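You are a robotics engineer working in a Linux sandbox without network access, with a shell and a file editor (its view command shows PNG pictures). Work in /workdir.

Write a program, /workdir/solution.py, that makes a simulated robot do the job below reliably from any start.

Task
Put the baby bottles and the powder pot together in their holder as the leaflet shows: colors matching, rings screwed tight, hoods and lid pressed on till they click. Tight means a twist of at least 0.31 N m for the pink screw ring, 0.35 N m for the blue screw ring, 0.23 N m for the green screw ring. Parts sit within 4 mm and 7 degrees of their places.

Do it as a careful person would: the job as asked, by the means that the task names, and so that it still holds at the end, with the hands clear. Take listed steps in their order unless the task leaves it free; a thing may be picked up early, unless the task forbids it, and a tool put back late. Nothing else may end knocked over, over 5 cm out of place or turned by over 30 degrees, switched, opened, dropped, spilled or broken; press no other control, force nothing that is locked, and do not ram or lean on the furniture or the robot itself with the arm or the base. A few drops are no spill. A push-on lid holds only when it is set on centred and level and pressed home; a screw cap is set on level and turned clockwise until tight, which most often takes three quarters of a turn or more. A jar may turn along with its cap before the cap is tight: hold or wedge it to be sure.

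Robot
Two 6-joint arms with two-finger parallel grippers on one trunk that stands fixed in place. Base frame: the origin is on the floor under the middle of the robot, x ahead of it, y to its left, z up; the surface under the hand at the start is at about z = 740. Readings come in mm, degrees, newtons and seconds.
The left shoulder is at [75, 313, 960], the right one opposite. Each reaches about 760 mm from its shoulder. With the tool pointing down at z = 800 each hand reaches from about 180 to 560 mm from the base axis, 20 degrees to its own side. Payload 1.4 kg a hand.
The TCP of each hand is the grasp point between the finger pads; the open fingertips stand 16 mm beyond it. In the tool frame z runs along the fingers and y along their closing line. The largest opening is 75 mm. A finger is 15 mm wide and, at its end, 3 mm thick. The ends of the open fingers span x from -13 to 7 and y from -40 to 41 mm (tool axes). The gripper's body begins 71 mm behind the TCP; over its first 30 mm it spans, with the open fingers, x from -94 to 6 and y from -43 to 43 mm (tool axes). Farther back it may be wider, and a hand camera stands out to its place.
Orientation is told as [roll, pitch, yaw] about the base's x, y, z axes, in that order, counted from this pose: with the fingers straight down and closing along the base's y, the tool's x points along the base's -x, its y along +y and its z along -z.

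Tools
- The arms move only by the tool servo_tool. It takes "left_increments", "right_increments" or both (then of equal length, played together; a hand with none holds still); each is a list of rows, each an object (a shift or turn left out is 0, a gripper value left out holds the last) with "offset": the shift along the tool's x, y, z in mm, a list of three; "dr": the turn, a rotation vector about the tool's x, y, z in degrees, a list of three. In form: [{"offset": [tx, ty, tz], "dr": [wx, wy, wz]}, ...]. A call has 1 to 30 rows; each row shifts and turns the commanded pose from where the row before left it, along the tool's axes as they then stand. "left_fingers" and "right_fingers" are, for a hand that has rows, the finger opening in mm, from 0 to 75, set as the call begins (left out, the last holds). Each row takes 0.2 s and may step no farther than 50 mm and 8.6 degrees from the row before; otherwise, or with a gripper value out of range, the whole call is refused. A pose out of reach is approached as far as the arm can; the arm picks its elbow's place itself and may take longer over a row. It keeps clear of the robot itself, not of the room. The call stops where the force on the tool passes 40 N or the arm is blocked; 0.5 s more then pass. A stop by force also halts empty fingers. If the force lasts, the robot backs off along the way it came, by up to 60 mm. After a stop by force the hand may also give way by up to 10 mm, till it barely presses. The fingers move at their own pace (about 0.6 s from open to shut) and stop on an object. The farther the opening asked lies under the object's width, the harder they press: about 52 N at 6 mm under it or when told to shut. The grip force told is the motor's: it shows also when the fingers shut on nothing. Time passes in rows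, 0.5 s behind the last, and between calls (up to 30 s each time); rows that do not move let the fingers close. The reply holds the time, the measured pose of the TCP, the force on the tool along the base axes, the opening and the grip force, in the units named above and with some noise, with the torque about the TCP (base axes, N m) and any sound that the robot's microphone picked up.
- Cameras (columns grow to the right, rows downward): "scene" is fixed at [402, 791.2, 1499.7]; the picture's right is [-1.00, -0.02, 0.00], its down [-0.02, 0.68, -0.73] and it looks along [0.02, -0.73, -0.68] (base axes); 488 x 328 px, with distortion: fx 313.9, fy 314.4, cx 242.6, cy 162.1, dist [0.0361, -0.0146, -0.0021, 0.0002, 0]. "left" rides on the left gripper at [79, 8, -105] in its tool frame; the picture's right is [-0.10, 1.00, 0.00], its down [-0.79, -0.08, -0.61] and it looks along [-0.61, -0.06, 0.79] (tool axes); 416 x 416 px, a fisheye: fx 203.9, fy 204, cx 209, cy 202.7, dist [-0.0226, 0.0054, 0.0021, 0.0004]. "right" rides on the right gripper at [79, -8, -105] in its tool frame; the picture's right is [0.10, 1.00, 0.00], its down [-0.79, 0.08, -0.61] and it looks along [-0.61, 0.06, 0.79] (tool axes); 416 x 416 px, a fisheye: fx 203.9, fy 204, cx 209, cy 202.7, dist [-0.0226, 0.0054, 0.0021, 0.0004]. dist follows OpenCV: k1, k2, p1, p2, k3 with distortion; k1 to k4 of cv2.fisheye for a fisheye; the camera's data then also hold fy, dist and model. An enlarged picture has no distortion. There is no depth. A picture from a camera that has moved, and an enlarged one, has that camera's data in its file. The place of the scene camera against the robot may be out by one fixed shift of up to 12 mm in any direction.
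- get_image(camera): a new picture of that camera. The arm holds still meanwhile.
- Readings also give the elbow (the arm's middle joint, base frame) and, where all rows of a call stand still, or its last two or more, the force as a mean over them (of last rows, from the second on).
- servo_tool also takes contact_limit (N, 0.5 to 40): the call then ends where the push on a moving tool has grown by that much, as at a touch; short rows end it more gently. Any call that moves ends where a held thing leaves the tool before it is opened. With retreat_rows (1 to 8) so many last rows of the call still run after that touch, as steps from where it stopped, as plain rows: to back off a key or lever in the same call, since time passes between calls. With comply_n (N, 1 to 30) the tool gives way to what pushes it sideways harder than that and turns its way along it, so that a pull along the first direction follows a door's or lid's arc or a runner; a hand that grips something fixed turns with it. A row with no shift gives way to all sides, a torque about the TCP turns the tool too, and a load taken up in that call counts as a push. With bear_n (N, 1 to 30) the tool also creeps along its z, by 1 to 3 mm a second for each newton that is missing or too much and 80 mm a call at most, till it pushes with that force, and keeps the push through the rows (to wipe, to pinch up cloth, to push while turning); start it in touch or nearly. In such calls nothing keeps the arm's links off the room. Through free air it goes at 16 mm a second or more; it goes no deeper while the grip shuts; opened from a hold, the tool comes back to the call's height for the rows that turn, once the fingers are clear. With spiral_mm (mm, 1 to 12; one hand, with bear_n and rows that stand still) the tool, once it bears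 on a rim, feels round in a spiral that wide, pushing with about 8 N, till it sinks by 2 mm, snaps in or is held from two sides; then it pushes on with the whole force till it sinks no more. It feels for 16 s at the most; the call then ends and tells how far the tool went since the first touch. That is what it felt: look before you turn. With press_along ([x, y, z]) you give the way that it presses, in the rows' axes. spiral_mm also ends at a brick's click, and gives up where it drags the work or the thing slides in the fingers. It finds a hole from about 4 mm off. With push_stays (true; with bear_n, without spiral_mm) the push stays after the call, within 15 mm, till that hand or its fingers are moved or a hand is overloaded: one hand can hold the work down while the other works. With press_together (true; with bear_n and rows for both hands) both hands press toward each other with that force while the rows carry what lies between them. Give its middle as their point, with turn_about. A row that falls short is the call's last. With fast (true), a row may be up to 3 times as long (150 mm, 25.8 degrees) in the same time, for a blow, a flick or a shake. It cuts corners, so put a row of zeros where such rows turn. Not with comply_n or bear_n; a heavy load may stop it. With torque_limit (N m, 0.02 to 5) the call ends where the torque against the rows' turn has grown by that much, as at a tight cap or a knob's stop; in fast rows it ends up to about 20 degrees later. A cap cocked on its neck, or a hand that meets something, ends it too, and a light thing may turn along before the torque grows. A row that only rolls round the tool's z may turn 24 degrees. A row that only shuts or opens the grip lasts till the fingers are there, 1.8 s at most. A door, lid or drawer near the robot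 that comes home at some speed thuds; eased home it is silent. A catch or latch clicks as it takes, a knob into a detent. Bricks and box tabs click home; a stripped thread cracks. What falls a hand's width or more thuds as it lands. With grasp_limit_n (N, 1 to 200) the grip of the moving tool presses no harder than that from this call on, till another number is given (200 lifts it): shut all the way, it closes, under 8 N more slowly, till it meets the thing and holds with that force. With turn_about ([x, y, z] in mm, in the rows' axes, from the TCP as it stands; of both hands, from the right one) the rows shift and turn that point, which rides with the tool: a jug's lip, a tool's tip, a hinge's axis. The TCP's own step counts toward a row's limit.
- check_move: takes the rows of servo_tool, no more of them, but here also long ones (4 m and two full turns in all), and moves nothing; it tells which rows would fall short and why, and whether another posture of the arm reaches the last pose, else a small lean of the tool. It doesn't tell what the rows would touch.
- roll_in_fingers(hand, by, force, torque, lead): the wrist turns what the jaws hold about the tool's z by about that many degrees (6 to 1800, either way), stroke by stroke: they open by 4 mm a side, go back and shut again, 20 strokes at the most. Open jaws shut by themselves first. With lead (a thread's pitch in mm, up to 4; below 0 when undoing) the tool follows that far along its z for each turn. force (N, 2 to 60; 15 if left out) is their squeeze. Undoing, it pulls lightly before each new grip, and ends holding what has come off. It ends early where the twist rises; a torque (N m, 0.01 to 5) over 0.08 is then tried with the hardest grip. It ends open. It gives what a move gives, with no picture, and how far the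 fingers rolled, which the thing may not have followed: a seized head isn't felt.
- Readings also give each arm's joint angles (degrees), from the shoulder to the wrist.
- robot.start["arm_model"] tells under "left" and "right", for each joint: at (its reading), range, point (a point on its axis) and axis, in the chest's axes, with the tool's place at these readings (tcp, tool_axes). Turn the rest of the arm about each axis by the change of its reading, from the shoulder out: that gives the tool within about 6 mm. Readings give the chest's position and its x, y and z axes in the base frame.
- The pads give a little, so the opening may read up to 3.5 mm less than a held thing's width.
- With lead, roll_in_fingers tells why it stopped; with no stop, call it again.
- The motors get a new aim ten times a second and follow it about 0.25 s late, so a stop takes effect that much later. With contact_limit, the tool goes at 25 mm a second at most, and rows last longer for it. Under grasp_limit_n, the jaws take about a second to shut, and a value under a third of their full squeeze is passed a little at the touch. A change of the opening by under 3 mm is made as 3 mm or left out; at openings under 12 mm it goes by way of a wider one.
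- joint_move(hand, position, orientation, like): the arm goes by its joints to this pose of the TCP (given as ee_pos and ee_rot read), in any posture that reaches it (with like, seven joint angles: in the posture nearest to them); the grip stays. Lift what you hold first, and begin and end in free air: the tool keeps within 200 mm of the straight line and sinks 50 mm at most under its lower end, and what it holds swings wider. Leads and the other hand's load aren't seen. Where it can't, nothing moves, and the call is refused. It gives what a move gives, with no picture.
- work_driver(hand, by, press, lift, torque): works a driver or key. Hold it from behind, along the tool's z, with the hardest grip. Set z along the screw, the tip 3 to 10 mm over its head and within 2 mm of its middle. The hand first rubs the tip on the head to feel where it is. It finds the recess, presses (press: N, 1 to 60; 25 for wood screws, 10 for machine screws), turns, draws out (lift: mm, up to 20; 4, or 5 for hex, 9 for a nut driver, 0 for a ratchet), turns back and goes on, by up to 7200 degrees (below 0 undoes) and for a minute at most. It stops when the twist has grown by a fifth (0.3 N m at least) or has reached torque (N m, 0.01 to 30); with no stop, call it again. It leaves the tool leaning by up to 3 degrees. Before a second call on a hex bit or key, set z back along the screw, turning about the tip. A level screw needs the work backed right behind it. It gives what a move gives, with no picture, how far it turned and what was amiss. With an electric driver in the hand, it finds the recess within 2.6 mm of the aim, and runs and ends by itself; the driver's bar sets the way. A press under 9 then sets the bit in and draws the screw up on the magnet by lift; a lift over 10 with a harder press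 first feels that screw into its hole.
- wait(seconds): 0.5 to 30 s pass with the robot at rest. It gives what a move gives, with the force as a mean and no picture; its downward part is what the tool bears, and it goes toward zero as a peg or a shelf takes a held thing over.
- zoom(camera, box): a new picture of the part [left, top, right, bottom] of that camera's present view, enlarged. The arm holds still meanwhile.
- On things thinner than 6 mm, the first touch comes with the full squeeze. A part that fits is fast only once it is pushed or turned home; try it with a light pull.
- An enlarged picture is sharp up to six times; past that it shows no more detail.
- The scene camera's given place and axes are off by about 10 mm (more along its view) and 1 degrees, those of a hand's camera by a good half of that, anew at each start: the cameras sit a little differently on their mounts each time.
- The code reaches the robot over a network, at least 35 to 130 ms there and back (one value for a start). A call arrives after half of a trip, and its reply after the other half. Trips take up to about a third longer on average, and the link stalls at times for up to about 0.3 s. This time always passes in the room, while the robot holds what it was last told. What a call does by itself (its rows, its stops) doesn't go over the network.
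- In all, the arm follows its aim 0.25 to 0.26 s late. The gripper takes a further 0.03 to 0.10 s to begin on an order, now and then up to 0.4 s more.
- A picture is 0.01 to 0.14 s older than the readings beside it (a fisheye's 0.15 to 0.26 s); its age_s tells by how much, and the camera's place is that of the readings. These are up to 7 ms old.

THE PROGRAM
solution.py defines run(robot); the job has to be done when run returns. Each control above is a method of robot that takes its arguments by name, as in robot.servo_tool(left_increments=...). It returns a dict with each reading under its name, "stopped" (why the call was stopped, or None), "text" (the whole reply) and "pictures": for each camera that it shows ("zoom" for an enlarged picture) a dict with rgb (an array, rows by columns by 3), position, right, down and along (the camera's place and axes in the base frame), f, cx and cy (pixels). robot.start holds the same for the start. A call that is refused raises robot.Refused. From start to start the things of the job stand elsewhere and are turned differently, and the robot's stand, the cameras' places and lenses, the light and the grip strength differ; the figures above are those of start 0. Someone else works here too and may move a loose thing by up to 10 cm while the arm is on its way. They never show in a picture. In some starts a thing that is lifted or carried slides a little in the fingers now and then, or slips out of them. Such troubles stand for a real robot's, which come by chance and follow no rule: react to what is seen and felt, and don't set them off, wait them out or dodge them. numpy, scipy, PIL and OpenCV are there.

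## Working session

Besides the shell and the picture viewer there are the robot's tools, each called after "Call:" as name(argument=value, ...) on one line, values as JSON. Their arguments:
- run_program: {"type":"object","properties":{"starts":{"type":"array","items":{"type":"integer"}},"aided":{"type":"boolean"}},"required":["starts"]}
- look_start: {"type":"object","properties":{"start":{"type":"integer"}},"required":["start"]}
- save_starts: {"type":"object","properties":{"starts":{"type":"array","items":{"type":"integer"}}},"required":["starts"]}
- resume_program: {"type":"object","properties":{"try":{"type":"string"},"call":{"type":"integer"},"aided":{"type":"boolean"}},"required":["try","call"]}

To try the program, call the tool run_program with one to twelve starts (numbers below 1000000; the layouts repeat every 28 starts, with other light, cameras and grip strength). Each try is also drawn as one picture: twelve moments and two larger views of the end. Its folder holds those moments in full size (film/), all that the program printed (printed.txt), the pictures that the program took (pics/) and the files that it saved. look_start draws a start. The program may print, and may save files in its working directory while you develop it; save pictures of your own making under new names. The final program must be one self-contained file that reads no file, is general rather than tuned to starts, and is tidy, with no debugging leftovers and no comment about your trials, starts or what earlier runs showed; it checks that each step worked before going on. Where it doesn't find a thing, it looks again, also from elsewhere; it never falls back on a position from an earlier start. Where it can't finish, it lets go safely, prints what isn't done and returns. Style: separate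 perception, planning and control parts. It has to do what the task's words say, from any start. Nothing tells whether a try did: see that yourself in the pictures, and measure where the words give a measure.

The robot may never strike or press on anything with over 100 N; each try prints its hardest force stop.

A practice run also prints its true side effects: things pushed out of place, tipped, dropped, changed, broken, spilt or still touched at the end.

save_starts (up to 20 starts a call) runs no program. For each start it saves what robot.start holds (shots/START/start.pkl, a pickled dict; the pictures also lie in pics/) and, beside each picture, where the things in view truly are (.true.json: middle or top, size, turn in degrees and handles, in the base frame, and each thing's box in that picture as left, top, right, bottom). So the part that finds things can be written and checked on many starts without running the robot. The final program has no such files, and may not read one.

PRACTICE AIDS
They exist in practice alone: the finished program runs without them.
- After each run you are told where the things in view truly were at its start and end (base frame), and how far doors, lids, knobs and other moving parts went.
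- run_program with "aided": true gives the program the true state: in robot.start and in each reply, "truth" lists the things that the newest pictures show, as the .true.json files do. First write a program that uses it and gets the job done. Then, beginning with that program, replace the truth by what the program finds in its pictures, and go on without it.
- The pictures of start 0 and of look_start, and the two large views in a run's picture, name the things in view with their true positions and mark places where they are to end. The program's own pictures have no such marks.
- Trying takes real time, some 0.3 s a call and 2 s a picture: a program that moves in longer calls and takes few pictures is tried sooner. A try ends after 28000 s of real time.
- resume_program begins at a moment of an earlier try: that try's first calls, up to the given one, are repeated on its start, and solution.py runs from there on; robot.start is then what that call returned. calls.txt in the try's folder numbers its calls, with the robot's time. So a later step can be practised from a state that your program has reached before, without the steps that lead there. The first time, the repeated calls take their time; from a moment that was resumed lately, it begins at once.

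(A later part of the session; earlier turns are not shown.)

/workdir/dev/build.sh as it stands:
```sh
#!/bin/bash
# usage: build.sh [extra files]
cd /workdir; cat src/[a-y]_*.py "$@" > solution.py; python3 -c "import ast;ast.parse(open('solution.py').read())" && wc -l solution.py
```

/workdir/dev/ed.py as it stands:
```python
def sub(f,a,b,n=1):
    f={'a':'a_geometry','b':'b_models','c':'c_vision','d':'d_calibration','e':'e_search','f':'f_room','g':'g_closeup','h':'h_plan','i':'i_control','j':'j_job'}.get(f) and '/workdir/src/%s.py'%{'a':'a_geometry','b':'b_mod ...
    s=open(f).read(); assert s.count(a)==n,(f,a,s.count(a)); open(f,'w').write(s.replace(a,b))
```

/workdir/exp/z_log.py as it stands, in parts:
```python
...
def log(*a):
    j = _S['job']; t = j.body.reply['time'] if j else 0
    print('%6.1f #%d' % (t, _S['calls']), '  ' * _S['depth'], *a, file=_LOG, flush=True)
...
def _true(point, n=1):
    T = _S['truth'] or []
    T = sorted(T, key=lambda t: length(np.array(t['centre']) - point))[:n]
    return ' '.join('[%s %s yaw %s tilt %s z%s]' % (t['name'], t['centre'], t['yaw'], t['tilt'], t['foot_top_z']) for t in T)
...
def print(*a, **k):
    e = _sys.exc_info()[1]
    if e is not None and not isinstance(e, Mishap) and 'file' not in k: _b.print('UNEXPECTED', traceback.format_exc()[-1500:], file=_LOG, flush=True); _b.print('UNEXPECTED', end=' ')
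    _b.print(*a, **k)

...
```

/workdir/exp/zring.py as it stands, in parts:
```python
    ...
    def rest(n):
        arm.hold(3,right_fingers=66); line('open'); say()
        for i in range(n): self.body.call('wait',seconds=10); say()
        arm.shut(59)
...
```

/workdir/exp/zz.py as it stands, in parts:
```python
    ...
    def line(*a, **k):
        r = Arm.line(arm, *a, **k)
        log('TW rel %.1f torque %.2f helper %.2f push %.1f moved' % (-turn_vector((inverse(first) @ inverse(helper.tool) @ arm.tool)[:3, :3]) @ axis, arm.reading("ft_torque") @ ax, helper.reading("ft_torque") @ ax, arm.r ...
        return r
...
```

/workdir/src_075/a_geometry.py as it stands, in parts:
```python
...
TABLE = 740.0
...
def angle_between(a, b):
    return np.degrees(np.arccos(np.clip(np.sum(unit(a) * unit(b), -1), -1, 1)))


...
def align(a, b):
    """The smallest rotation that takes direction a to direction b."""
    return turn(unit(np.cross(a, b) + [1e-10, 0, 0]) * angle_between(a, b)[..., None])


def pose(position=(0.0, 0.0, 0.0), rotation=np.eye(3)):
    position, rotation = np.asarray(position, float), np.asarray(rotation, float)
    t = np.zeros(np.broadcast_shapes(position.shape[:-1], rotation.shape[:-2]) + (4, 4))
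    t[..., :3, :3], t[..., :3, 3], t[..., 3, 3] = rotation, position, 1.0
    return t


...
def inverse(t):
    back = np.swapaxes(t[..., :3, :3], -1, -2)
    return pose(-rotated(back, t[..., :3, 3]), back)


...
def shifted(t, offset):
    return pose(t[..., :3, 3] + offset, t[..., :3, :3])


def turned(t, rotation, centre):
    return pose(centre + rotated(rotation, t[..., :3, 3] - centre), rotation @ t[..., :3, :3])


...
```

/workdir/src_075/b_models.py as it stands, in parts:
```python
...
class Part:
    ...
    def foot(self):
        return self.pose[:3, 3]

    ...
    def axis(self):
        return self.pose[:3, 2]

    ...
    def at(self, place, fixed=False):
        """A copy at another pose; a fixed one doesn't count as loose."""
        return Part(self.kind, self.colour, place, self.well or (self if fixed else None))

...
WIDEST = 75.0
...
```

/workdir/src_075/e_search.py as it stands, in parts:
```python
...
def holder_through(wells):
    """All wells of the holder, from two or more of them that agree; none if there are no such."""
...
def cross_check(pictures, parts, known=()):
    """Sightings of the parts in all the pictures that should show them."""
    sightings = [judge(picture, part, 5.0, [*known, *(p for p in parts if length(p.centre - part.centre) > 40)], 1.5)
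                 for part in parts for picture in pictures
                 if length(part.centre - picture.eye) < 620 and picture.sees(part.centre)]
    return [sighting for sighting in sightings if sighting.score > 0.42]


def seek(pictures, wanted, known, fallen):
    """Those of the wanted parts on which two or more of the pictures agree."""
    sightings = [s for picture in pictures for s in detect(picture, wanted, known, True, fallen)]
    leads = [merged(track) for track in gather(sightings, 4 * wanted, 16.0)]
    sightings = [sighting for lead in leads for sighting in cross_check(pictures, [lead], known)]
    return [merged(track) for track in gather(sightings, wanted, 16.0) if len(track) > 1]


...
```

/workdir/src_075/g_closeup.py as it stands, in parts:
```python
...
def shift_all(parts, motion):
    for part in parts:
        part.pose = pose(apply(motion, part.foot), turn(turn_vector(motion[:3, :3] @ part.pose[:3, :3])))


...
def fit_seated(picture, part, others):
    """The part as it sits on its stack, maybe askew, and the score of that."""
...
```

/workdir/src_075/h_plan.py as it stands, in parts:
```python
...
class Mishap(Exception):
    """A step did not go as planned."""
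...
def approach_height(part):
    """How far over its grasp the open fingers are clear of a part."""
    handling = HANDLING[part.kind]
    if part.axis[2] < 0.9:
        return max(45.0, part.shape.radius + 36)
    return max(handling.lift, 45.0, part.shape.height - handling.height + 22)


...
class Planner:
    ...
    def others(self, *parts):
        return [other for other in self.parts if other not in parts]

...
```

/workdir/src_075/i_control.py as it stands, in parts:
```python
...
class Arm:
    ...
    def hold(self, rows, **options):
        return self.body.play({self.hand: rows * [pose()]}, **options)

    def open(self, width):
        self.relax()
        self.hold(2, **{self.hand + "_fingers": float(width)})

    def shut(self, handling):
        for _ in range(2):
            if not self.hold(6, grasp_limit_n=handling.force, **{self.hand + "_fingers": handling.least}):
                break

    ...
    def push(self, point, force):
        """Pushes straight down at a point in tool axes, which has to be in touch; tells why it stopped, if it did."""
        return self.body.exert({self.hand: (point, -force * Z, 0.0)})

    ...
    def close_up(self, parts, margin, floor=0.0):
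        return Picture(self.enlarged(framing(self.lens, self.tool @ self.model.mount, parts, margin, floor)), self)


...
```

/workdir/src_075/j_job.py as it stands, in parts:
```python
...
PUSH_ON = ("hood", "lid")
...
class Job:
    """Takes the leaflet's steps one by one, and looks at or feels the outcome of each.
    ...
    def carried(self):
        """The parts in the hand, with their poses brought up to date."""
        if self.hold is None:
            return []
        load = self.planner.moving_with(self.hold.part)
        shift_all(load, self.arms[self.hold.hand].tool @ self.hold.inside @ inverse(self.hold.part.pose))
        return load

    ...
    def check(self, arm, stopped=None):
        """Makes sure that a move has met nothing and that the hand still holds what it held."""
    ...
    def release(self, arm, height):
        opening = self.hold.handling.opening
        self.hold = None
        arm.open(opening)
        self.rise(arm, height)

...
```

View /workdir/view/a.png

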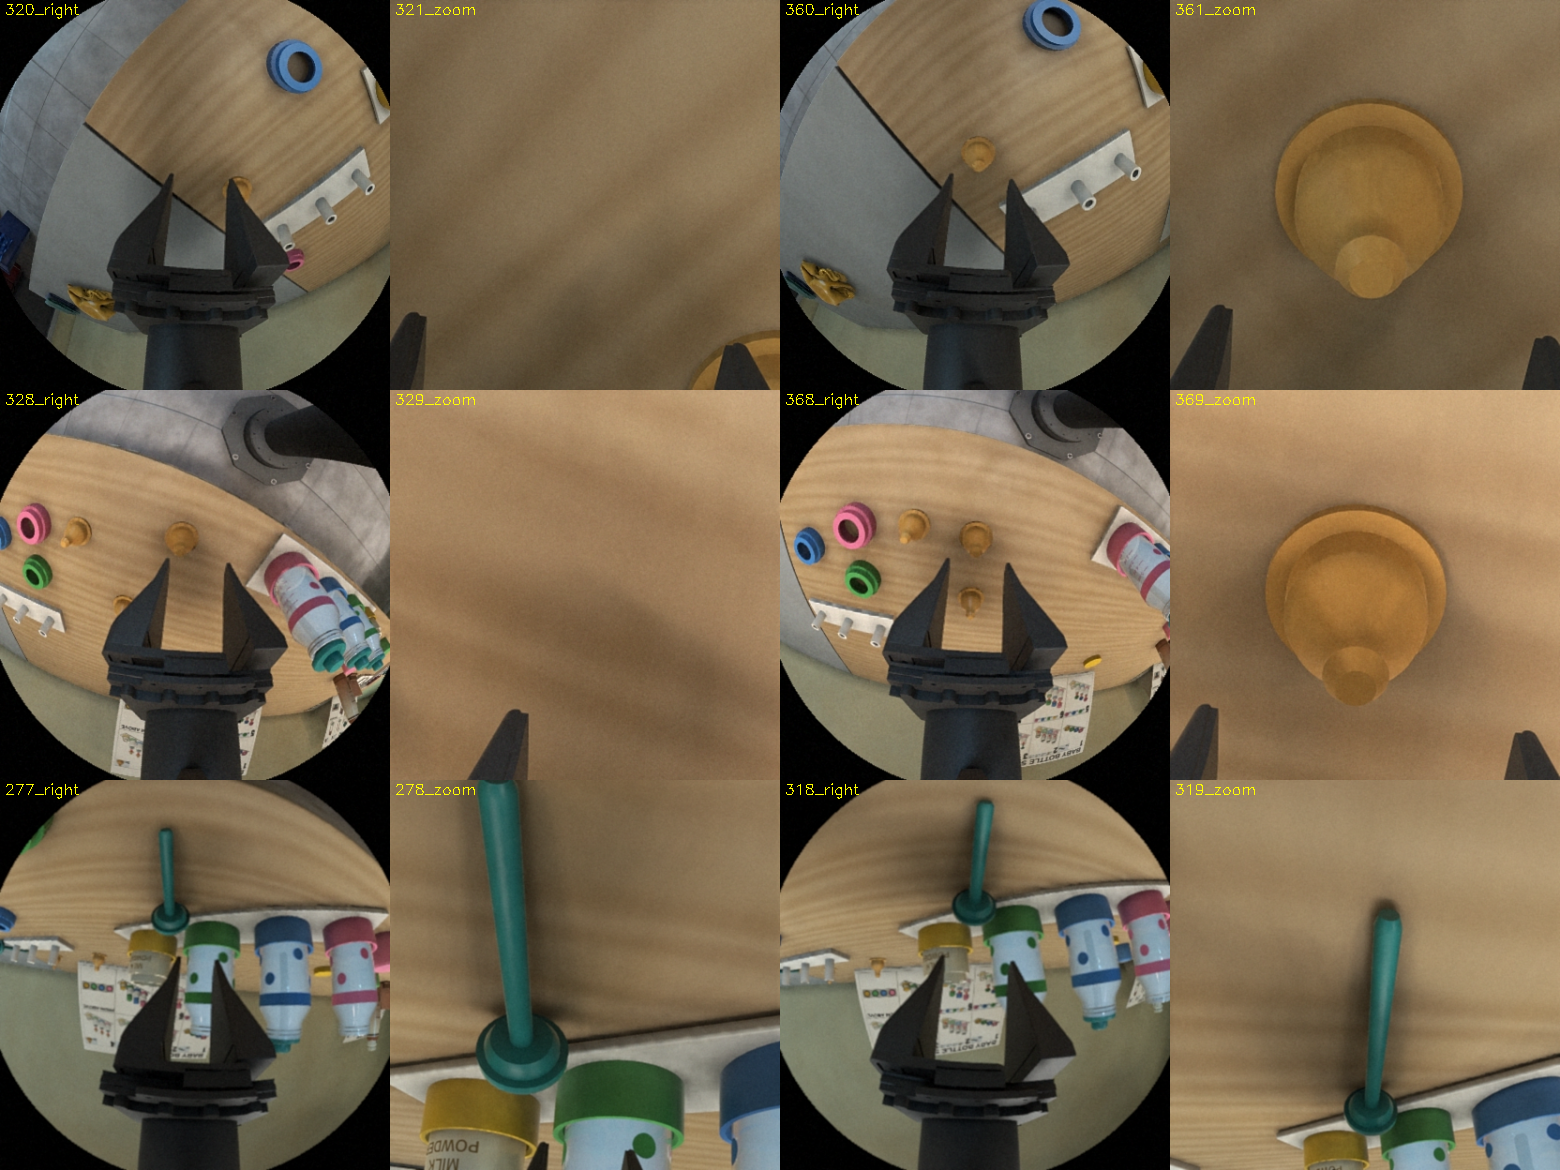

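```bash
cd /workdir/dev; cat > e3.py <<'E'
from ed import sub
sub('g', '''def misread(q''', '''def at_rest(part):
    """The pose in which a part that is let go comes to rest on the table; one that leans a little rights itself."""
    if part.kind != "vent" and part.axis[2] > 0.87:
        part = part.at(turned(part.pose, align(part.axis, Z), part.centre))
    return shifted(part.frame, (TABLE - part.at(part.frame).skin[:, 2].min()) * Z)


def misread(q''')
sub('g', '''def fit_seated(picture, part, others):
    """The part as it sits on its stack, maybe askew, and the score of that."""''', '''def fit_seated(picture, part, others, enough):
    """The part as it sits on its stack, and the score of that. Askew poses are tried till the score is enough."""''')
sub('g', '''        if best[1] < 0.55:
            guess''', '''        if best[1] < enough:
            guess''')
sub('j', '''        expected = part.at(pose(seat))
        found, score = fit_seated(arm.close_up([expected], 16), expected, self.planner.others(part))
''', '''        expected, enough = part.at(pose(seat)), 0.85 if part.kind in PUSH_ON else 0.55
        found, score = fit_seated(arm.close_up([expected], 16), expected, self.planner.others(part), enough)
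''')
sub('j', '''        rest = hold.part.at(arm.tool @ hold.inside)
        if rest.kind != "vent" and rest.axis[2] > 0.87:   # it rights itself once it is let go
            rest.pose = turned(rest.pose, align(rest.axis, Z), rest.centre)
        rest.pose = shifted(rest.frame, (TABLE - rest.at(rest.frame).skin[:, 2].min()) * Z)
        shift_all(self.carried(), rest.pose @ inverse(hold.part.pose))
        self.release(arm, approach_height(rest))
''', '''        self.leave(arm)

    def leave(self, arm):
        """Lets go of what has been lowered onto the table."""
        load, part = self.carried(), self.hold.part
        shift_all(load, at_rest(part) @ inverse(part.pose))
        self.release(arm, approach_height(part))
''')
sub('j', '''        hold = self.hold
        self.check(arm, arm.line(shifted(end, 25 * Z), shifted(end, 2.5 * Z), speed=12.0))
        if hold.handling.force > 24:
            arm.push(hold.foot, 5)
''', '''        self.check(arm, arm.line(shifted(end, 25 * Z), shifted(end, 2.5 * Z), speed=12.0))
        if self.hold.handling.force > 24:
            arm.push(self.hold.foot, 5)
''')
sub('j', '''        self.unsure = True
        self.release(arm, 60.0)
''', '''        self.unsure = True
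        self.leave(arm)
''')
sub('j', '''            self.carried()
            self.hold.part.pose = self.hold.origin
''', '''            load = self.carried()
            shift_all(load, self.hold.origin @ inverse(self.hold.part.pose))
''')
sub('j', '''        unseen = [part for part in self.parts if (part.loose''', '''        self.find_holder(pictures)
        unseen = [part for part in self.parts if (part.loose''')
sub('j', '''    def look_round(self):''', '''    def find_holder(self, pictures):
        """Seeks the holder anew if it is empty and the pictures don't show it in its place."""
        wells, loose = self.planner.wells, [part for part in self.parts if part.loose]
        if not any(part.well for part in self.parts) and len(cross_check(pictures, wells, loose)) < 8:
            found = holder_through(seek(pictures, [(well.kind, well.colour) for well in wells], loose, False))
            for well, seen in zip(wells, found):
                well.pose, self.holder_set = seen.pose, False

    def look_round(self):''')
sub('j', '''                raise Mishap("it sits at the edge of the fingers")
''', '''                raise Mishap("it sits at the edge of the fingers")
            if hold.part.kind in PUSH_ON and hold.swung:
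                raise Mishap("it has swung in the fingers")
''')
sub('h', '''    @property
    def skin(self):
        """The load's''', '''    @property
    def swung(self):
        """Whether the tool now has to lean far, and much more than at first, to hold the part upright."""
        now, first = (angle_between(place[:3, 2], -Z) for place in (self.inside, self.taken))
        return now > max(first + 8, 26)

    @property
    def skin(self):
        """The load's''')
sub('h', 'give=8.0, push=25.0)', 'give=8.0, care=1.6, push=25.0)')
sub('j', 'ATTEMPTS = 5', 'ATTEMPTS = 7')
E
PYTHONPATH=. python3 e3.py; cat ../exp/zz.py; ls ../exp
```

```text
def yaws(job, arm, tag, colour):
    T=job.body.call('get_image',camera='scene').get('truth')
    if not T: return
    d={t['name']:t for t in T}
    r,b=d.get(colour+' screw ring'),d.get(colour+' baby bottle')
    s = 'TRUE %s' % tag
    if r and b: s+=' ring %s tilt %s/%s yaw %s/%s rel %s' % (r['centre'],r['tilt'],b['tilt'],r['yaw'],b['yaw'],(b['yaw']-r['yaw'])%360)
    else: s+=' '+str(list(d))[:200]
    log(s)
_tw = Job.twist
def _twist(self, arm, helper):
    c=self.hold.part.colour; first=inverse(helper.tool) @ arm.tool; axis=self.hold.inside[:3,2]
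    if AIDED: yaws(self, arm, 'before', c)
    ax=self.hold.part.axis; t0=arm.tool
    def line(*a, **k):
        r = Arm.line(arm, *a, **k)
        log('TW rel %.1f torque %.2f helper %.2f push %.1f moved' % (-turn_vector((inverse(first) @ inverse(helper.tool) @ arm.tool)[:3, :3]) @ axis, arm.reading("ft_torque") @ ax, helper.reading("ft_torque") @ ax, arm.reading("ft_force") @ ax), (arm.tool-t0)[:3,3].round(), helper.opening, r)
        return r
    arm.line = line
    try: r = _tw(self, arm, helper)
    finally: del arm.line
    if AIDED: yaws(self, arm, 'after', c)
    return r
Job.twist = _twist

_sc = Job.screw
def _screw(self, arm, stroke):
    def move(*a, **k):
        r = Arm.move(arm, *a, **k); log('SCREW end', (arm.tool-stroke[-1])[:3,3].round(1), turn_vector(stroke[-1][:3,:3].T@arm.tool[:3,:3]).round(1), 'F', arm.reading('ft_force'), 'M', arm.reading('ft_torque'), arm.opening, r); return r
    arm.move = move
    try: _sc(self, arm, stroke)
    finally: del arm.move
Job.screw = _screw
common.py
e1.py
e2.py
e3.py
e4.py
e5.py
e6.py
fr.py
p1.py
p2.py
p3.py
p4.py
z_far.py
z_lim.py
z_log.py
z_reach.py
z_teat.py
z_teat2.py
zcheck.py
zk.py
zq.py
zring.py
zstrip.py
zt.py
zz.py
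```

```bash
cd /workdir; cat > exp/z_drop.py <<'E'

# development only: lets go of each kind once, to exercise the recovery
_DROPPED = set()
def _drop(self, arm, rest):
    h = self.hold.handling; log('FORCED DROP', self.hold.part.name); print('(forced drop: %s)' % self.hold.part.name)
    arm.open(min(arm.opening + 12, WIDEST)); arm.line(shifted(arm.tool, rest * Z)); arm.shut(h)
    self.check(arm)
_rise0 = Job.rise
def _rise(self, arm, height, **k):
    if self.hold and height > 30 and self.hold.part.kind not in _DROPPED and self.hold.part.kind not in ('bottle', 'pot', 'feeder') and arm.q[2] > 45:
        _DROPPED.add(self.hold.part.kind)
        arm.line(shifted(arm.tool, 24 * Z)); _drop(self, arm, 25)
    return _rise0(self, arm, height, **k)
Job.rise = _rise
_lay0 = Job.lay_down
def _lay(self, arm, end):
    if self.hold.part.kind == 'well' and 'site' not in _DROPPED:
        _DROPPED.add('site'); arm.line(shifted(end, 20 * Z)); _drop(self, arm, 30)
    return _lay0(self, arm, end)
Job.lay_down = _lay
_fh = Job.find_holder
def _find_holder(self, pictures):
    w = self.planner.wells; b = [p.foot.round() for p in w[::3]]
    n = len(cross_check(pictures, w, [p for p in self.parts if p.loose])) if not any(p.well for p in self.parts) else -1
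    _fh(self, pictures); log('HOLDER', n, b, '->', [p.foot.round() for p in w[::3]], _true((w[1].centre + w[2].centre) / 2))
Job.find_holder = _find_holder
E
dev/build.sh exp/z_log.py exp/zz.py exp/z_drop.py; tail -n +121 exp/z_log.py | grep -n "def run" -A22
```

```text
3148 solution.py
38:def run(robot):
39-    job = _resumed(robot, *RESUME) if RESUME else Job(robot); _S['job'] = job
40-    try: job.assemble()
41-    except Mishap as mishap: print(f"Stopping: {mishap}")
42-    except Exception: traceback.print_exc(file=_LOG); _LOG.flush(); print(traceback.format_exc()[-900:])
43-    job.report(); print('time %.0f calls %d cpu %.0f' % (job.body.reply['time'], _S['calls'], _time.process_time()))
44-import sys as _sys, builtins as _b
45-def print(*a, **k):
46-    e = _sys.exc_info()[1]
47-    if e is not None and not isinstance(e, Mishap) and 'file' not in k: _b.print('UNEXPECTED', traceback.format_exc()[-1500:], file=_LOG, flush=True); _b.print('UNEXPECTED', end=' ')
48-    _b.print(*a, **k)
49-
50-_play = Body.play
51-def _logged_play(self, steps, ways=None, **o):
52-    before = {h: (self.arms[h].q.copy(), self.arms[h].aim if self.arms[h].command is not None else np.full(6, np.nan), self.arms[h].slack.copy()) for h in steps}
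53-    r = _play(self, steps, ways, **o); who = _sys._getframe(1).f_code.co_name
54-    for h in steps:
55-        a = self.arms[h]; aim = a.aim if a.command is not None else np.full(6, np.nan)
56-        _b.print(_S['calls'], h, who, len(steps[h]), int(a.effort is IDLE), *np.round(np.r_[before[h][0], before[h][1], before[h][2], a.q, aim, a.way, a.droop, a.trail], 3), file=_JL, flush=True)
57-    return r
58-Body.play = _logged_play
59-_relax = Arm.relax
60-def _logged_relax(self):
```

Call:
run_program(starts=[133,136,155,125,130,143,129,145], aided=true)

```text
start 133: the program ran to its end; ended at 1930 s after 1103 calls; force stops 0; side effects: none; picture: runs/077_start133/film.png
truly, at the start (base frame, mm): bottle holder middle [511.0, -101.0, 757.0], turned 2.0 degrees; pink baby bottle middle [445.0, 72.0, 796.0], turned -97.0 degrees; vent tube middle [566.0, -277.0, 756.0], turned -93.0 degrees; rubber teat middle [370.0, 8.0, 758.0], turned 5.0 degrees; blue baby bottle middle [605.0, 149.0, 796.0], turned -158.0 degrees; vent tube middle [479.0, -413.0, 752.0], turned 178.0 degrees; rubber teat middle [457.0, -204.0, 758.0], turned -54.0 degrees; green baby bottle middle [560.0, 288.0, 796.0], turned 83.0 degrees; vent tube middle [745.0, -102.0, 760.0], turned -79.0 degrees; rubber teat middle [695.0, -375.0, 758.0], turned -64.0 degrees; milk powder pot middle [407.0, 209.0, 770.0], turned 61.0 degrees; pink screw ring middle [723.0, -256.0, 751.0], turned -42.0 degrees; pink bottle hood middle [325.0, 166.0, 762.0], turned 87.0 degrees; blue screw ring middle [384.0, -367.0, 751.0], turned 96.0 degrees; blue bottle hood middle [467.0, 291.0, 762.0], turned -99.0 degrees; green screw ring middle [517.0, 12.0, 751.0], turned -1.0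 degrees
truly, at the end (base frame, mm): bottle holder middle [353.0, -41.0, 757.0], turned 89.0 degrees; pink baby bottle middle [351.0, -161.0, 804.0], turned -17.0 degrees; rubber teat middle [353.0, -3.0, 883.0], turned 24.0 degrees; blue baby bottle middle [354.0, -80.0, 804.0], turned -65.0 degrees; rubber teat middle [353.0, -81.0, 883.0], turned 29.0 degrees; green baby bottle middle [354.0, -2.0, 804.0], turned 100.0 degrees; milk powder pot middle [356.0, 78.0, 778.0], turned -14.0 degrees; pink screw ring middle [351.0, -161.0, 860.0], turned 154.0 degrees; pink bottle hood middle [351.0, -161.0, 885.0], turned 53.0 degrees; blue screw ring middle [354.0, -80.0, 860.0], turned -71.0 degrees; blue bottle hood middle [467.0, 291.0, 762.0], turned -99.0 degrees; green screw ring middle [354.0, -2.0, 860.0], turned 128.0 degrees; green bottle hood middle [343.0, 378.0, 762.0], turned 22.0 degrees; pot lid middle [356.0, 78.0, 807.0], turned 87.0 degrees; thumb nut middle [409.0, 650.0, 748.0], turned 180.0 degrees; cocoa spray button middle [569.0, 600.0, 952.0], slid to -0.0 (shut 0.0, open 4.0)
truly, parts that move: cocoa spray button slides from 0 (shut) to 4 (open) mm: -0 at the start, -0 to -0 on the way, -0 at the end; cocoa spray collar turns from 0 (shut) to 35 (open) degrees: 0 at the start, 0 to 0 on the way, 0 at the end
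(forced drop: blue well)
holder: it slipped out of the fingers
(forced drop: blue well)
holder: it slipped out of the fingers
(forced drop: teal vent)
teal vent: it slipped out of the fingers
(forced drop: amber teat)
amber teat: it slipped out of the fingers
(forced drop: blue ring)
blue ring: it slipped out of the fingers
(forced drop: yellow lid)
yellow lid: it slipped out of the fingers
(forced drop: green hood)
green hood: it slipped out of the fingers
Not done: green hood, blue hood
time 1930 calls 1103 cpu 231

start 136: the program ran to its end; ended at 1901 s after 1075 calls; force stops 0; side effects: none; picture: runs/077_start136/film.png
truly, at the start (base frame, mm): bottle holder middle [534.0, 120.0, 757.0], turned -90.0 degrees; pink baby bottle middle [779.0, 335.0, 796.0], turned -55.0 degrees; vent tube middle [653.0, -117.0, 752.0], turned 0.0 degrees; rubber teat middle [681.0, 39.0, 758.0], turned -45.0 degrees; blue baby bottle middle [656.0, 176.0, 796.0], turned 80.0 degrees; vent tube middle [321.0, 3.0, 752.0], turned 1.0 degrees; rubber teat middle [427.0, -194.0, 758.0], turned -89.0 degrees; green baby bottle middle [391.0, 217.0, 796.0], turned 128.0 degrees; vent tube middle [370.0, -297.0, 752.0], turned 60.0 degrees; rubber teat middle [435.0, 22.0, 758.0], turned -179.0 degrees; milk powder pot middle [577.0, 542.0, 770.0], turned 78.0 degrees; pink screw ring middle [389.0, 112.0, 751.0], turned -74.0 degrees; pink bottle hood middle [501.0, 371.0, 762.0], turned -69.0 degrees; blue screw ring middle [510.0, -272.0, 751.0], turned 171.0 degrees; blue bottle hood middle [628.0, 320.0, 762.0], turned -152.0 degrees; green screw ring middle [410.0, -85.0, 751.0], turned -174.0 degrees
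truly, at the end (base frame, mm): bottle holder middle [347.0, 17.0, 757.0], turned -90.0 degrees; pink baby bottle middle [349.0, 136.0, 804.0], turned 29.0 degrees; rubber teat middle [349.0, 137.0, 883.0], turned 30.0 degrees; blue baby bottle middle [348.0, 56.0, 804.0], turned 152.0 degrees; rubber teat middle [348.0, -24.0, 883.0], turned -83.0 degrees; green baby bottle middle [348.0, -23.0, 804.0], turned 128.0 degrees; rubber teat middle [347.0, 57.0, 883.0], turned -111.0 degrees; milk powder pot middle [346.0, -102.0, 778.0], turned 79.0 degrees; pink screw ring middle [349.0, 136.0, 860.0], turned 123.0 degrees; pink bottle hood middle [501.0, 371.0, 762.0], turned -69.0 degrees; blue screw ring middle [348.0, 56.0, 860.0], turned -7.0 degrees; blue bottle hood middle [628.0, 320.0, 762.0], turned -152.0 degrees; green screw ring middle [348.0, -23.0, 860.0], turned -61.0 degrees; green bottle hood middle [434.0, 385.0, 762.0], turned 105.0 degrees; pot lid middle [346.0, -102.0, 807.0], turned 68.0 degrees; cocoa spray button middle [569.0, 700.0, 952.0], slid to -0.0 (shut 0.0, open 4.0)
truly, parts that move: cocoa spray collar turns from 0 (shut) to 35 (open) degrees: 0 at the start, 0 to 0 on the way, 0 at the end; cocoa spray button slides from 0 (shut) to 4 (open) mm: -0 at the start, -0 to -0 on the way, -0 at the end
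(forced drop: pink ring)
holder: it slipped out of the fingers
(forced drop: teal vent)
holder: it slipped out of the fingers
(forced drop: blue well)
holder: it slipped out of the fingers
(forced drop: green well)
holder: it slipped out of the fingers
(forced drop: amber teat)
amber teat: it slipped out of the fingers
(forced drop: yellow lid)
yellow lid: it slipped out of the fingers
(forced drop: green hood)
green hood: it slipped out of the fingers
Not done: green hood, pink hood, blue hood
time 1901 calls 1075 cpu 262

start 155: the program ran to its end; ended at 2058 s after 1214 calls; force stops 0; side effects: none; picture: runs/077_start155/film.png
truly, at the start (base frame, mm): bottle holder middle [508.0, -196.0, 757.0], turned 9.0 degrees; pink baby bottle middle [470.0, -67.0, 796.0], turned -86.0 degrees; vent tube middle [554.0, -77.0, 752.0], turned 86.0 degrees; rubber teat middle [382.0, -302.0, 758.0], turned 117.0 degrees; blue baby bottle middle [611.0, 6.0, 796.0], turned 97.0 degrees; vent tube middle [505.0, -623.0, 752.0], turned 132.0 degrees; rubber teat middle [628.0, -626.0, 758.0], turned 162.0 degrees; green baby bottle middle [529.0, 191.0, 796.0], turned 81.0 degrees; vent tube middle [398.0, -617.0, 752.0], turned -93.0 degrees; rubber teat middle [403.0, -386.0, 758.0], turned -29.0 degrees; milk powder pot middle [464.0, 19.0, 770.0], turned 24.0 degrees; pink screw ring middle [562.0, -321.0, 751.0], turned -161.0 degrees; pink bottle hood middle [369.0, 79.0, 762.0], turned 145.0 degrees; blue screw ring middle [478.0, -506.0, 751.0], turned 4.0 degrees; blue bottle hood middle [735.0, 74.0, 762.0], turned -4.0 degrees; green screw ring middle [372.0, -462.0, 751.0], turned 109.0 degrees
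truly, at the end (base frame, mm): bottle holder middle [361.0, 1.0, 757.0], turned 89.0 degrees; pink baby bottle middle [360.0, -120.0, 804.0], turned -41.0 degrees; blue baby bottle middle [361.0, -39.0, 804.0], turned 100.0 degrees; green baby bottle middle [363.0, 41.0, 804.0], turned 155.0 degrees; rubber teat middle [361.0, -38.0, 883.0], turned -40.0 degrees; milk powder pot middle [364.0, 121.0, 778.0], turned 24.0 degrees; pink screw ring middle [360.0, -120.0, 860.0], turned -4.0 degrees; pink bottle hood middle [360.0, -119.0, 885.0], turned 117.0 degrees; blue screw ring middle [361.0, -39.0, 860.0], turned 88.0 degrees; blue bottle hood middle [361.0, -39.0, 885.0], turned -9.0 degrees; green screw ring middle [363.0, 41.0, 860.0], turned -87.0 degrees; green bottle hood middle [363.0, 41.0, 885.0], turned -134.0 degrees; pot lid middle [364.0, 121.0, 807.0], turned -144.0 degrees; thumb nut middle [409.0, 450.0, 748.0], turned 180.0 degrees; cocoa spray button middle [569.0, 400.0, 952.0], slid to -0.0 (shut 0.0, open 4.0); cocoa spray collar middle [569.0, 400.0, 937.0], turned to 0.0 degrees (shut 0.0, open 35.0)
truly, parts that move: cocoa spray button slides from 0 (shut) to 4 (open) mm: -0 at the start, -0 to -0 on the way, -0 at the end; cocoa spray collar turns from 0 (shut) to 35 (open) degrees: 0 at the start, 0 to 0 on the way, 0 at the end
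(forced drop: yellow lid)
holder: it slipped out of the fingers
(forced drop: pink hood)
holder: it slipped out of the fingers
(forced drop: green well)
holder: it slipped out of the fingers
(forced drop: green well)
holder: it slipped out of the fingers
(forced drop: teal vent)
teal vent: it slipped out of the fingers
(forced drop: amber teat)
amber teat: it slipped out of the fingers
(forced drop: green ring)
green ring: it slipped out of the fingers
All parts are in their places, tight and clicked.
time 2058 calls 1214 cpu 276

start 125: the program ran to its end; ended at 1672 s after 951 calls; force stops 0; side effects: none; picture: runs/077_start125/film.png
truly, at the start (base frame, mm): bottle holder middle [534.0, -180.0, 757.0], turned -90.0 degrees; pink baby bottle middle [381.0, 128.0, 796.0], turned -180.0 degrees; vent tube middle [670.0, -243.0, 752.0], turned -71.0 degrees; rubber teat middle [424.0, -155.0, 758.0], turned -140.0 degrees; blue baby bottle middle [519.0, 70.0, 796.0], turned 67.0 degrees; vent tube middle [606.0, -610.0, 752.0], turned -83.0 degrees; rubber teat middle [441.0, -283.0, 758.0], turned 160.0 degrees; green baby bottle middle [398.0, 54.0, 796.0], turned -77.0 degrees; vent tube middle [361.0, -573.0, 752.0], turned -111.0 degrees; rubber teat middle [385.0, -366.0, 758.0], turned -116.0 degrees; milk powder pot middle [660.0, -66.0, 770.0], turned -71.0 degrees; pink screw ring middle [698.0, -453.0, 751.0], turned -154.0 degrees; pink bottle hood middle [652.0, 84.0, 762.0], turned -136.0 degrees; blue screw ring middle [502.0, -404.0, 751.0], turned 40.0 degrees; blue bottle hood middle [584.0, 226.0, 762.0], turned -163.0 degrees; green screw ring middle [386.0, -439.0, 751.0], turned -167.0 degrees
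truly, at the end (base frame, mm): bottle holder middle [355.0, -158.0, 757.0], turned -90.0 degrees; pink baby bottle middle [354.0, -37.0, 804.0], turned -102.0 degrees; rubber teat middle [353.0, -38.0, 883.0], turned -71.0 degrees; blue baby bottle middle [354.0, -118.0, 804.0], turned 129.0 degrees; rubber teat middle [353.0, -118.0, 883.0], turned -139.0 degrees; green baby bottle middle [356.0, -197.0, 804.0], turned -14.0 degrees; rubber teat middle [356.0, -197.0, 883.0], turned -60.0 degrees; milk powder pot middle [355.0, -277.0, 779.0], turned -71.0 degrees; pink screw ring middle [354.0, -37.0, 860.0], turned 44.0 degrees; pink bottle hood middle [652.0, 84.0, 762.0], turned -136.0 degrees; blue screw ring middle [354.0, -118.0, 860.0], turned -106.0 degrees; blue bottle hood middle [584.0, 226.0, 762.0], turned -163.0 degrees; green screw ring middle [356.0, -197.0, 860.0], turned -5.0 degrees; green bottle hood middle [440.0, -74.0, 762.0], turned 96.0 degrees; pot lid middle [571.0, 311.0, 746.0], turned -104.0 degrees; cocoa spray button middle [569.0, 400.0, 952.0], slid to -0.0 (shut 0.0, open 4.0)
truly, parts that move: cocoa spray button slides from 0 (shut) to 4 (open) mm: -0 at the start, -0 to -0 on the way, -0 at the end; cocoa spray collar turns from 0 (shut) to 35 (open) degrees: 0 at the start, 0 to 0 on the way, 0 at the end
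(forced drop: green well)
holder: it slipped out of the fingers
(forced drop: blue well)
holder: it slipped out of the fingers
(forced drop: teal vent)
teal vent: it slipped out of the fingers
(forced drop: amber teat)
amber teat: it slipped out of the fingers
(forced drop: green ring)
green ring: it slipped out of the fingers
blue ring: the fingers did not get hold of it
(forced drop: yellow lid)
yellow lid: it slipped out of the fingers
Not done: green hood, pink hood, yellow lid, blue hood
time 1672 calls 951 cpu 196

start 130: the program ran to its end; ended at 890 s after 496 calls; force stops 0; side effects: none; picture: runs/077_start130/film.png
truly, at the start (base frame, mm): bottle holder middle [428.0, -119.0, 757.0], turned 8.0 degrees; pink baby bottle middle [399.0, 111.0, 796.0], turned 158.0 degrees; vent tube middle [353.0, -485.0, 752.0], turned -4.0 degrees; rubber teat middle [433.0, -307.0, 758.0], turned -104.0 degrees; blue baby bottle middle [491.0, 44.0, 796.0], turned -148.0 degrees; vent tube middle [562.0, -486.0, 752.0], turned 11.0 degrees; rubber teat middle [555.0, -297.0, 758.0], turned 130.0 degrees; green baby bottle middle [324.0, -4.0, 796.0], turned 74.0 degrees; vent tube middle [445.0, -249.0, 752.0], turned -172.0 degrees; rubber teat middle [274.0, -512.0, 758.0], turned -54.0 degrees; milk powder pot middle [598.0, 13.0, 770.0], turned 17.0 degrees; pink screw ring middle [382.0, -379.0, 751.0], turned -154.0 degrees; pink bottle hood middle [410.0, 313.0, 762.0], turned -139.0 degrees; blue screw ring middle [291.0, -405.0, 751.0], turned -1.0 degrees; blue bottle hood middle [560.0, 237.0, 762.0], turned -72.0 degrees; green screw ring middle [293.0, -253.0, 751.0], turned -151.0 degrees
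truly, at the end (base frame, mm): bottle holder middle [394.0, -97.0, 757.0], turned -11.0 degrees; pink baby bottle middle [276.0, -75.0, 804.0], turned 159.0 degrees; vent tube middle [356.0, -90.0, 825.0], turned 120.0 degrees; rubber teat middle [411.0, -347.0, 751.0], turned -1.0 degrees; blue baby bottle middle [355.0, -90.0, 804.0], turned -158.0 degrees; vent tube middle [433.0, -104.0, 825.0], turned 169.0 degrees; rubber teat middle [555.0, -297.0, 758.0], turned 130.0 degrees; green baby bottle middle [433.0, -104.0, 804.0], turned 74.0 degrees; vent tube middle [276.0, -75.0, 825.0], turned 81.0 degrees; rubber teat middle [274.0, -512.0, 758.0], turned -54.0 degrees; milk powder pot middle [513.0, -120.0, 779.0], turned 17.0 degrees; pink screw ring middle [382.0, -380.0, 751.0], turned -154.0 degrees; pink bottle hood middle [410.0, 313.0, 762.0], turned -139.0 degrees; blue screw ring middle [291.0, -405.0, 751.0], turned -1.0 degrees; blue bottle hood middle [560.0, 237.0, 762.0], turned -72.0 degrees; green screw ring middle [293.0, -253.0, 751.0], turned -151.0 degrees
(forced drop: green well)
holder: it slipped out of the fingers
(forced drop: green well)
holder: it slipped out of the fingers
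(forced drop: teal vent)
teal vent: it slipped out of the fingers
(forced drop: amber teat)
amber teat: it slipped out of the fingers
amber teat: the fingers did not get hold of it
amber teat: the fingers did not get hold of it
amber teat: the fingers did not get hold of it
amber teat: the fingers did not get hold of it
Not done: yellow lid, blue hood, pink hood, green ring, green hood, pink ring, amber teat, blue ring, amber teat, amber teat
time 890 calls 496 cpu 195

start 143: the program ran to its end; ended at 2030 s after 1163 calls; force stops 0; side effects: none; picture: runs/077_start143/film.png
truly, at the start (base frame, mm): bottle holder middle [468.0, -47.0, 757.0], turned -90.0 degrees; pink baby bottle middle [393.0, 165.0, 796.0], turned 122.0 degrees; vent tube middle [567.0, -251.0, 752.0], turned -117.0 degrees; rubber teat middle [605.0, -86.0, 758.0], turned 21.0 degrees; blue baby bottle middle [399.0, 267.0, 796.0], turned -141.0 degrees; vent tube middle [616.0, 11.0, 752.0], turned -76.0 degrees; rubber teat middle [341.0, -29.0, 758.0], turned 72.0 degrees; green baby bottle middle [590.0, 386.0, 796.0], turned 150.0 degrees; vent tube middle [310.0, -401.0, 752.0], turned 135.0 degrees; rubber teat middle [299.0, -114.0, 758.0], turned 170.0 degrees; milk powder pot middle [557.0, 170.0, 770.0], turned 99.0 degrees; pink screw ring middle [324.0, -258.0, 751.0], turned -10.0 degrees; pink bottle hood middle [370.0, 417.0, 762.0], turned -103.0 degrees; blue screw ring middle [740.0, -336.0, 751.0], turned 82.0 degrees; blue bottle hood middle [339.0, 56.0, 762.0], turned 17.0 degrees; green screw ring middle [442.0, -309.0, 751.0], turned -43.0 degrees
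truly, at the end (base frame, mm): bottle holder middle [356.0, -42.0, 757.0], turned -121.0 degrees; pink baby bottle middle [419.0, 61.0, 804.0], turned -134.0 degrees; rubber teat middle [375.0, -6.0, 883.0], turned 53.0 degrees; blue baby bottle middle [376.0, -7.0, 804.0], turned -62.0 degrees; rubber teat middle [419.0, 60.0, 883.0], turned 170.0 degrees; green baby bottle middle [336.0, -76.0, 804.0], turned 125.0 degrees; rubber teat middle [336.0, -77.0, 883.0], turned 171.0 degrees; milk powder pot middle [295.0, -145.0, 778.0], turned 102.0 degrees; pink screw ring middle [419.0, 61.0, 860.0], turned -136.0 degrees; pink bottle hood middle [370.0, 417.0, 762.0], turned -103.0 degrees; blue screw ring middle [376.0, -7.0, 860.0], turned -58.0 degrees; blue bottle hood middle [332.0, 67.0, 762.0], turned 48.0 degrees; green screw ring middle [336.0, -76.0, 860.0], turned 70.0 degrees; pot lid middle [561.0, 288.0, 746.0], turned 81.0 degrees; cocoa spray button middle [519.0, 550.0, 952.0], slid to -0.0 (shut 0.0, open 4.0); cocoa spray collar middle [519.0, 550.0, 937.0], turned to 0.0 degrees (shut 0.0, open 35.0)
truly, parts that move: cocoa spray button slides from 0 (shut) to 4 (open) mm: -0 at the start, -0 to -0 on the way, -0 at the end; cocoa spray collar turns from 0 (shut) to 35 (open) degrees: 0 at the start, 0 to 0 on the way, 0 at the end
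(forced drop: amber teat)
holder: it slipped out of the fingers
(forced drop: blue hood)
holder: it slipped out of the fingers
(forced drop: blue well)
holder: it slipped out of the fingers
(forced drop: green well)
holder: it slipped out of the fingers
(forced drop: teal vent)
teal vent: it slipped out of the fingers
(forced drop: green ring)
green ring: it slipped out of the fingers
(forced drop: yellow lid)
yellow lid: it slipped out of the fingers
yellow lid: it does not go into its place
Not done: yellow lid, green hood, pink hood, blue hood
time 2030 calls 1163 cpu 276

start 129: the program ran to its end; ended at 2212 s after 1226 calls; force stops 0; side effects: none; picture: runs/077_start129/film.png
truly, at the start (base frame, mm): bottle holder middle [534.0, -80.0, 757.0], turned -90.0 degrees; pink baby bottle middle [346.0, 17.0, 796.0], turned 154.0 degrees; vent tube middle [650.0, -519.0, 752.0], turned -66.0 degrees; rubber teat middle [639.0, -192.0, 758.0], turned -108.0 degrees; blue baby bottle middle [530.0, 203.0, 796.0], turned 132.0 degrees; rubber teat middle [399.0, -162.0, 758.0], turned 62.0 degrees; green baby bottle middle [383.0, -79.0, 796.0], turned -120.0 degrees; vent tube middle [392.0, -392.0, 752.0], turned -78.0 degrees; rubber teat middle [367.0, -473.0, 758.0], turned -33.0 degrees; milk powder pot middle [706.0, 262.0, 770.0], turned 19.0 degrees; pink screw ring middle [654.0, -318.0, 751.0], turned 109.0 degrees; pink bottle hood middle [455.0, 414.0, 762.0], turned 64.0 degrees; blue screw ring middle [434.0, -477.0, 751.0], turned -178.0 degrees; blue bottle hood middle [635.0, 73.0, 762.0], turned 164.0 degrees; green screw ring middle [472.0, -304.0, 751.0], turned -70.0 degrees; green bottle hood middle [416.0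, 172.0, 762.0], turned -30.0 degrees
truly, at the end (base frame, mm): bottle holder middle [403.0, -42.0, 757.0], turned -61.0 degrees; pink baby bottle middle [345.0, 62.0, 804.0], turned -67.0 degrees; rubber teat middle [385.0, -9.0, 883.0], turned -96.0 degrees; blue baby bottle middle [385.0, -7.0, 804.0], turned 137.0 degrees; green baby bottle middle [424.0, -76.0, 804.0], turned -115.0 degrees; milk powder pot middle [462.0, -146.0, 778.0], turned -6.0 degrees; pink screw ring middle [345.0, 62.0, 860.0], turned 8.0 degrees; pink bottle hood middle [345.0, 62.0, 885.0], turned 68.0 degrees; blue screw ring middle [385.0, -7.0, 860.0], turned -44.0 degrees; blue bottle hood middle [385.0, -7.0, 885.0], turned 165.0 degrees; green screw ring middle [424.0, -76.0, 860.0], turned -20.0 degrees; green bottle hood middle [424.0, -76.0, 885.0], turned -30.0 degrees; pot lid middle [462.0, -146.0, 807.0], turned 62.0 degrees; thumb nut middle [409.0, 550.0, 748.0], turned 180.0 degrees; cocoa spray button middle [569.0, 500.0, 952.0], slid to -0.0 (shut 0.0, open 4.0); thumb nut middle [409.0, 620.0, 748.0], turned 180.0 degrees
truly, parts that move: cocoa spray button slides from 0 (shut) to 4 (open) mm: -0 at the start, -0 to -0 on the way, -0 at the end; cocoa spray collar turns from 0 (shut) to 35 (open) degrees: 0 at the start, 0 to 0 on the way, 0 at the end
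(forced drop: amber teat)
holder: it slipped out of the fingers
(forced drop: green well)
holder: it slipped out of the fingers
(forced drop: blue well)
holder: it slipped out of the fingers
(forced drop: teal vent)
teal vent: it slipped out of the fingers
(forced drop: green ring)
green ring: it slipped out of the fingers
(forced drop: yellow lid)
yellow lid: it slipped out of the fingers
(forced drop: green hood)
green hood: it slipped out of the fingers
All parts are in their places, tight and clicked.
time 2212 calls 1226 cpu 285

start 145: the program ran to its end; ended at 1696 s after 982 calls; force stops 0; side effects: none; picture: runs/077_start145/film.png
truly, at the start (base frame, mm): bottle holder middle [511.0, -120.0, 757.0], turned -177.0 degrees; pink baby bottle middle [519.0, 4.0, 796.0], turned -1.0 degrees; vent tube middle [349.0, -209.0, 752.0], turned 58.0 degrees; rubber teat middle [479.0, -347.0, 758.0], turned 172.0 degrees; blue baby bottle middle [520.0, 93.0, 796.0], turned -89.0 degrees; vent tube middle [549.0, -396.0, 752.0], turned -171.0 degrees; rubber teat middle [465.0, -479.0, 758.0], turned 12.0 degrees; green baby bottle middle [422.0, 8.0, 796.0], turned -7.0 degrees; vent tube middle [711.0, -237.0, 752.0], turned -124.0 degrees; rubber teat middle [388.0, -321.0, 758.0], turned -6.0 degrees; milk powder pot middle [593.0, 40.0, 770.0], turned -103.0 degrees; pink screw ring middle [564.0, -301.0, 751.0], turned 175.0 degrees; pink bottle hood middle [381.0, 130.0, 762.0], turned -149.0 degrees; blue screw ring middle [539.0, -490.0, 751.0], turned -24.0 degrees; blue bottle hood middle [580.0, 188.0, 762.0], turned -68.0 degrees; green screw ring middle [516.0, -226.0, 751.0], turned -85.0 degrees
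truly, at the end (base frame, mm): bottle holder middle [360.0, 12.0, 757.0], turned 90.0 degrees; pink baby bottle middle [361.0, -109.0, 804.0], turned -14.0 degrees; rubber teat middle [361.0, -29.0, 883.0], turned 179.0 degrees; blue baby bottle middle [362.0, -28.0, 804.0], turned -85.0 degrees; rubber teat middle [360.0, -110.0, 883.0], turned 10.0 degrees; green baby bottle middle [407.0, -220.0, 766.0], turned -151.0 degrees; rubber teat middle [447.0, -294.0, 765.0], turned 21.0 degrees; milk powder pot middle [361.0, 132.0, 779.0], turned -103.0 degrees; pink screw ring middle [361.0, -109.0, 860.0], turned -38.0 degrees; pink bottle hood middle [501.0, 290.0, 762.0], turned -150.0 degrees; blue screw ring middle [362.0, -28.0, 860.0], turned 91.0 degrees; blue bottle hood middle [580.0, 188.0, 762.0], turned -68.0 degrees; green screw ring middle [437.0, -275.0, 766.0], turned 29.0 degrees; green bottle hood middle [368.0, 271.0, 762.0], turned -45.0 degrees; pot lid middle [370.0, 358.0, 746.0], turned 92.0 degrees; thumb nut middle [409.0, 550.0, 748.0], turned 180.0 degrees
truly, parts that move: cocoa spray button slides from 0 (shut) to 4 (open) mm: -0 at the start, -0 to -0 on the way, -0 at the end
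(forced drop: pink hood)
holder: it slipped out of the fingers
(forced drop: green well)
holder: it slipped out of the fingers
(forced drop: blue well)
holder: it slipped out of the fingers
(forced drop: teal vent)
teal vent: it slipped out of the fingers
(forced drop: amber teat)
amber teat: it slipped out of the fingers
(forced drop: green ring)
green ring: it slipped out of the fingers
green ring: the amber teat is not where it was seen before
put away: the right arm was stopped
(forced drop: yellow lid)
yellow lid: it slipped out of the fingers
Not done: pink hood, yellow lid, green hood, blue hood, green ring, green bottle
time 1696 calls 982 cpu 280
```

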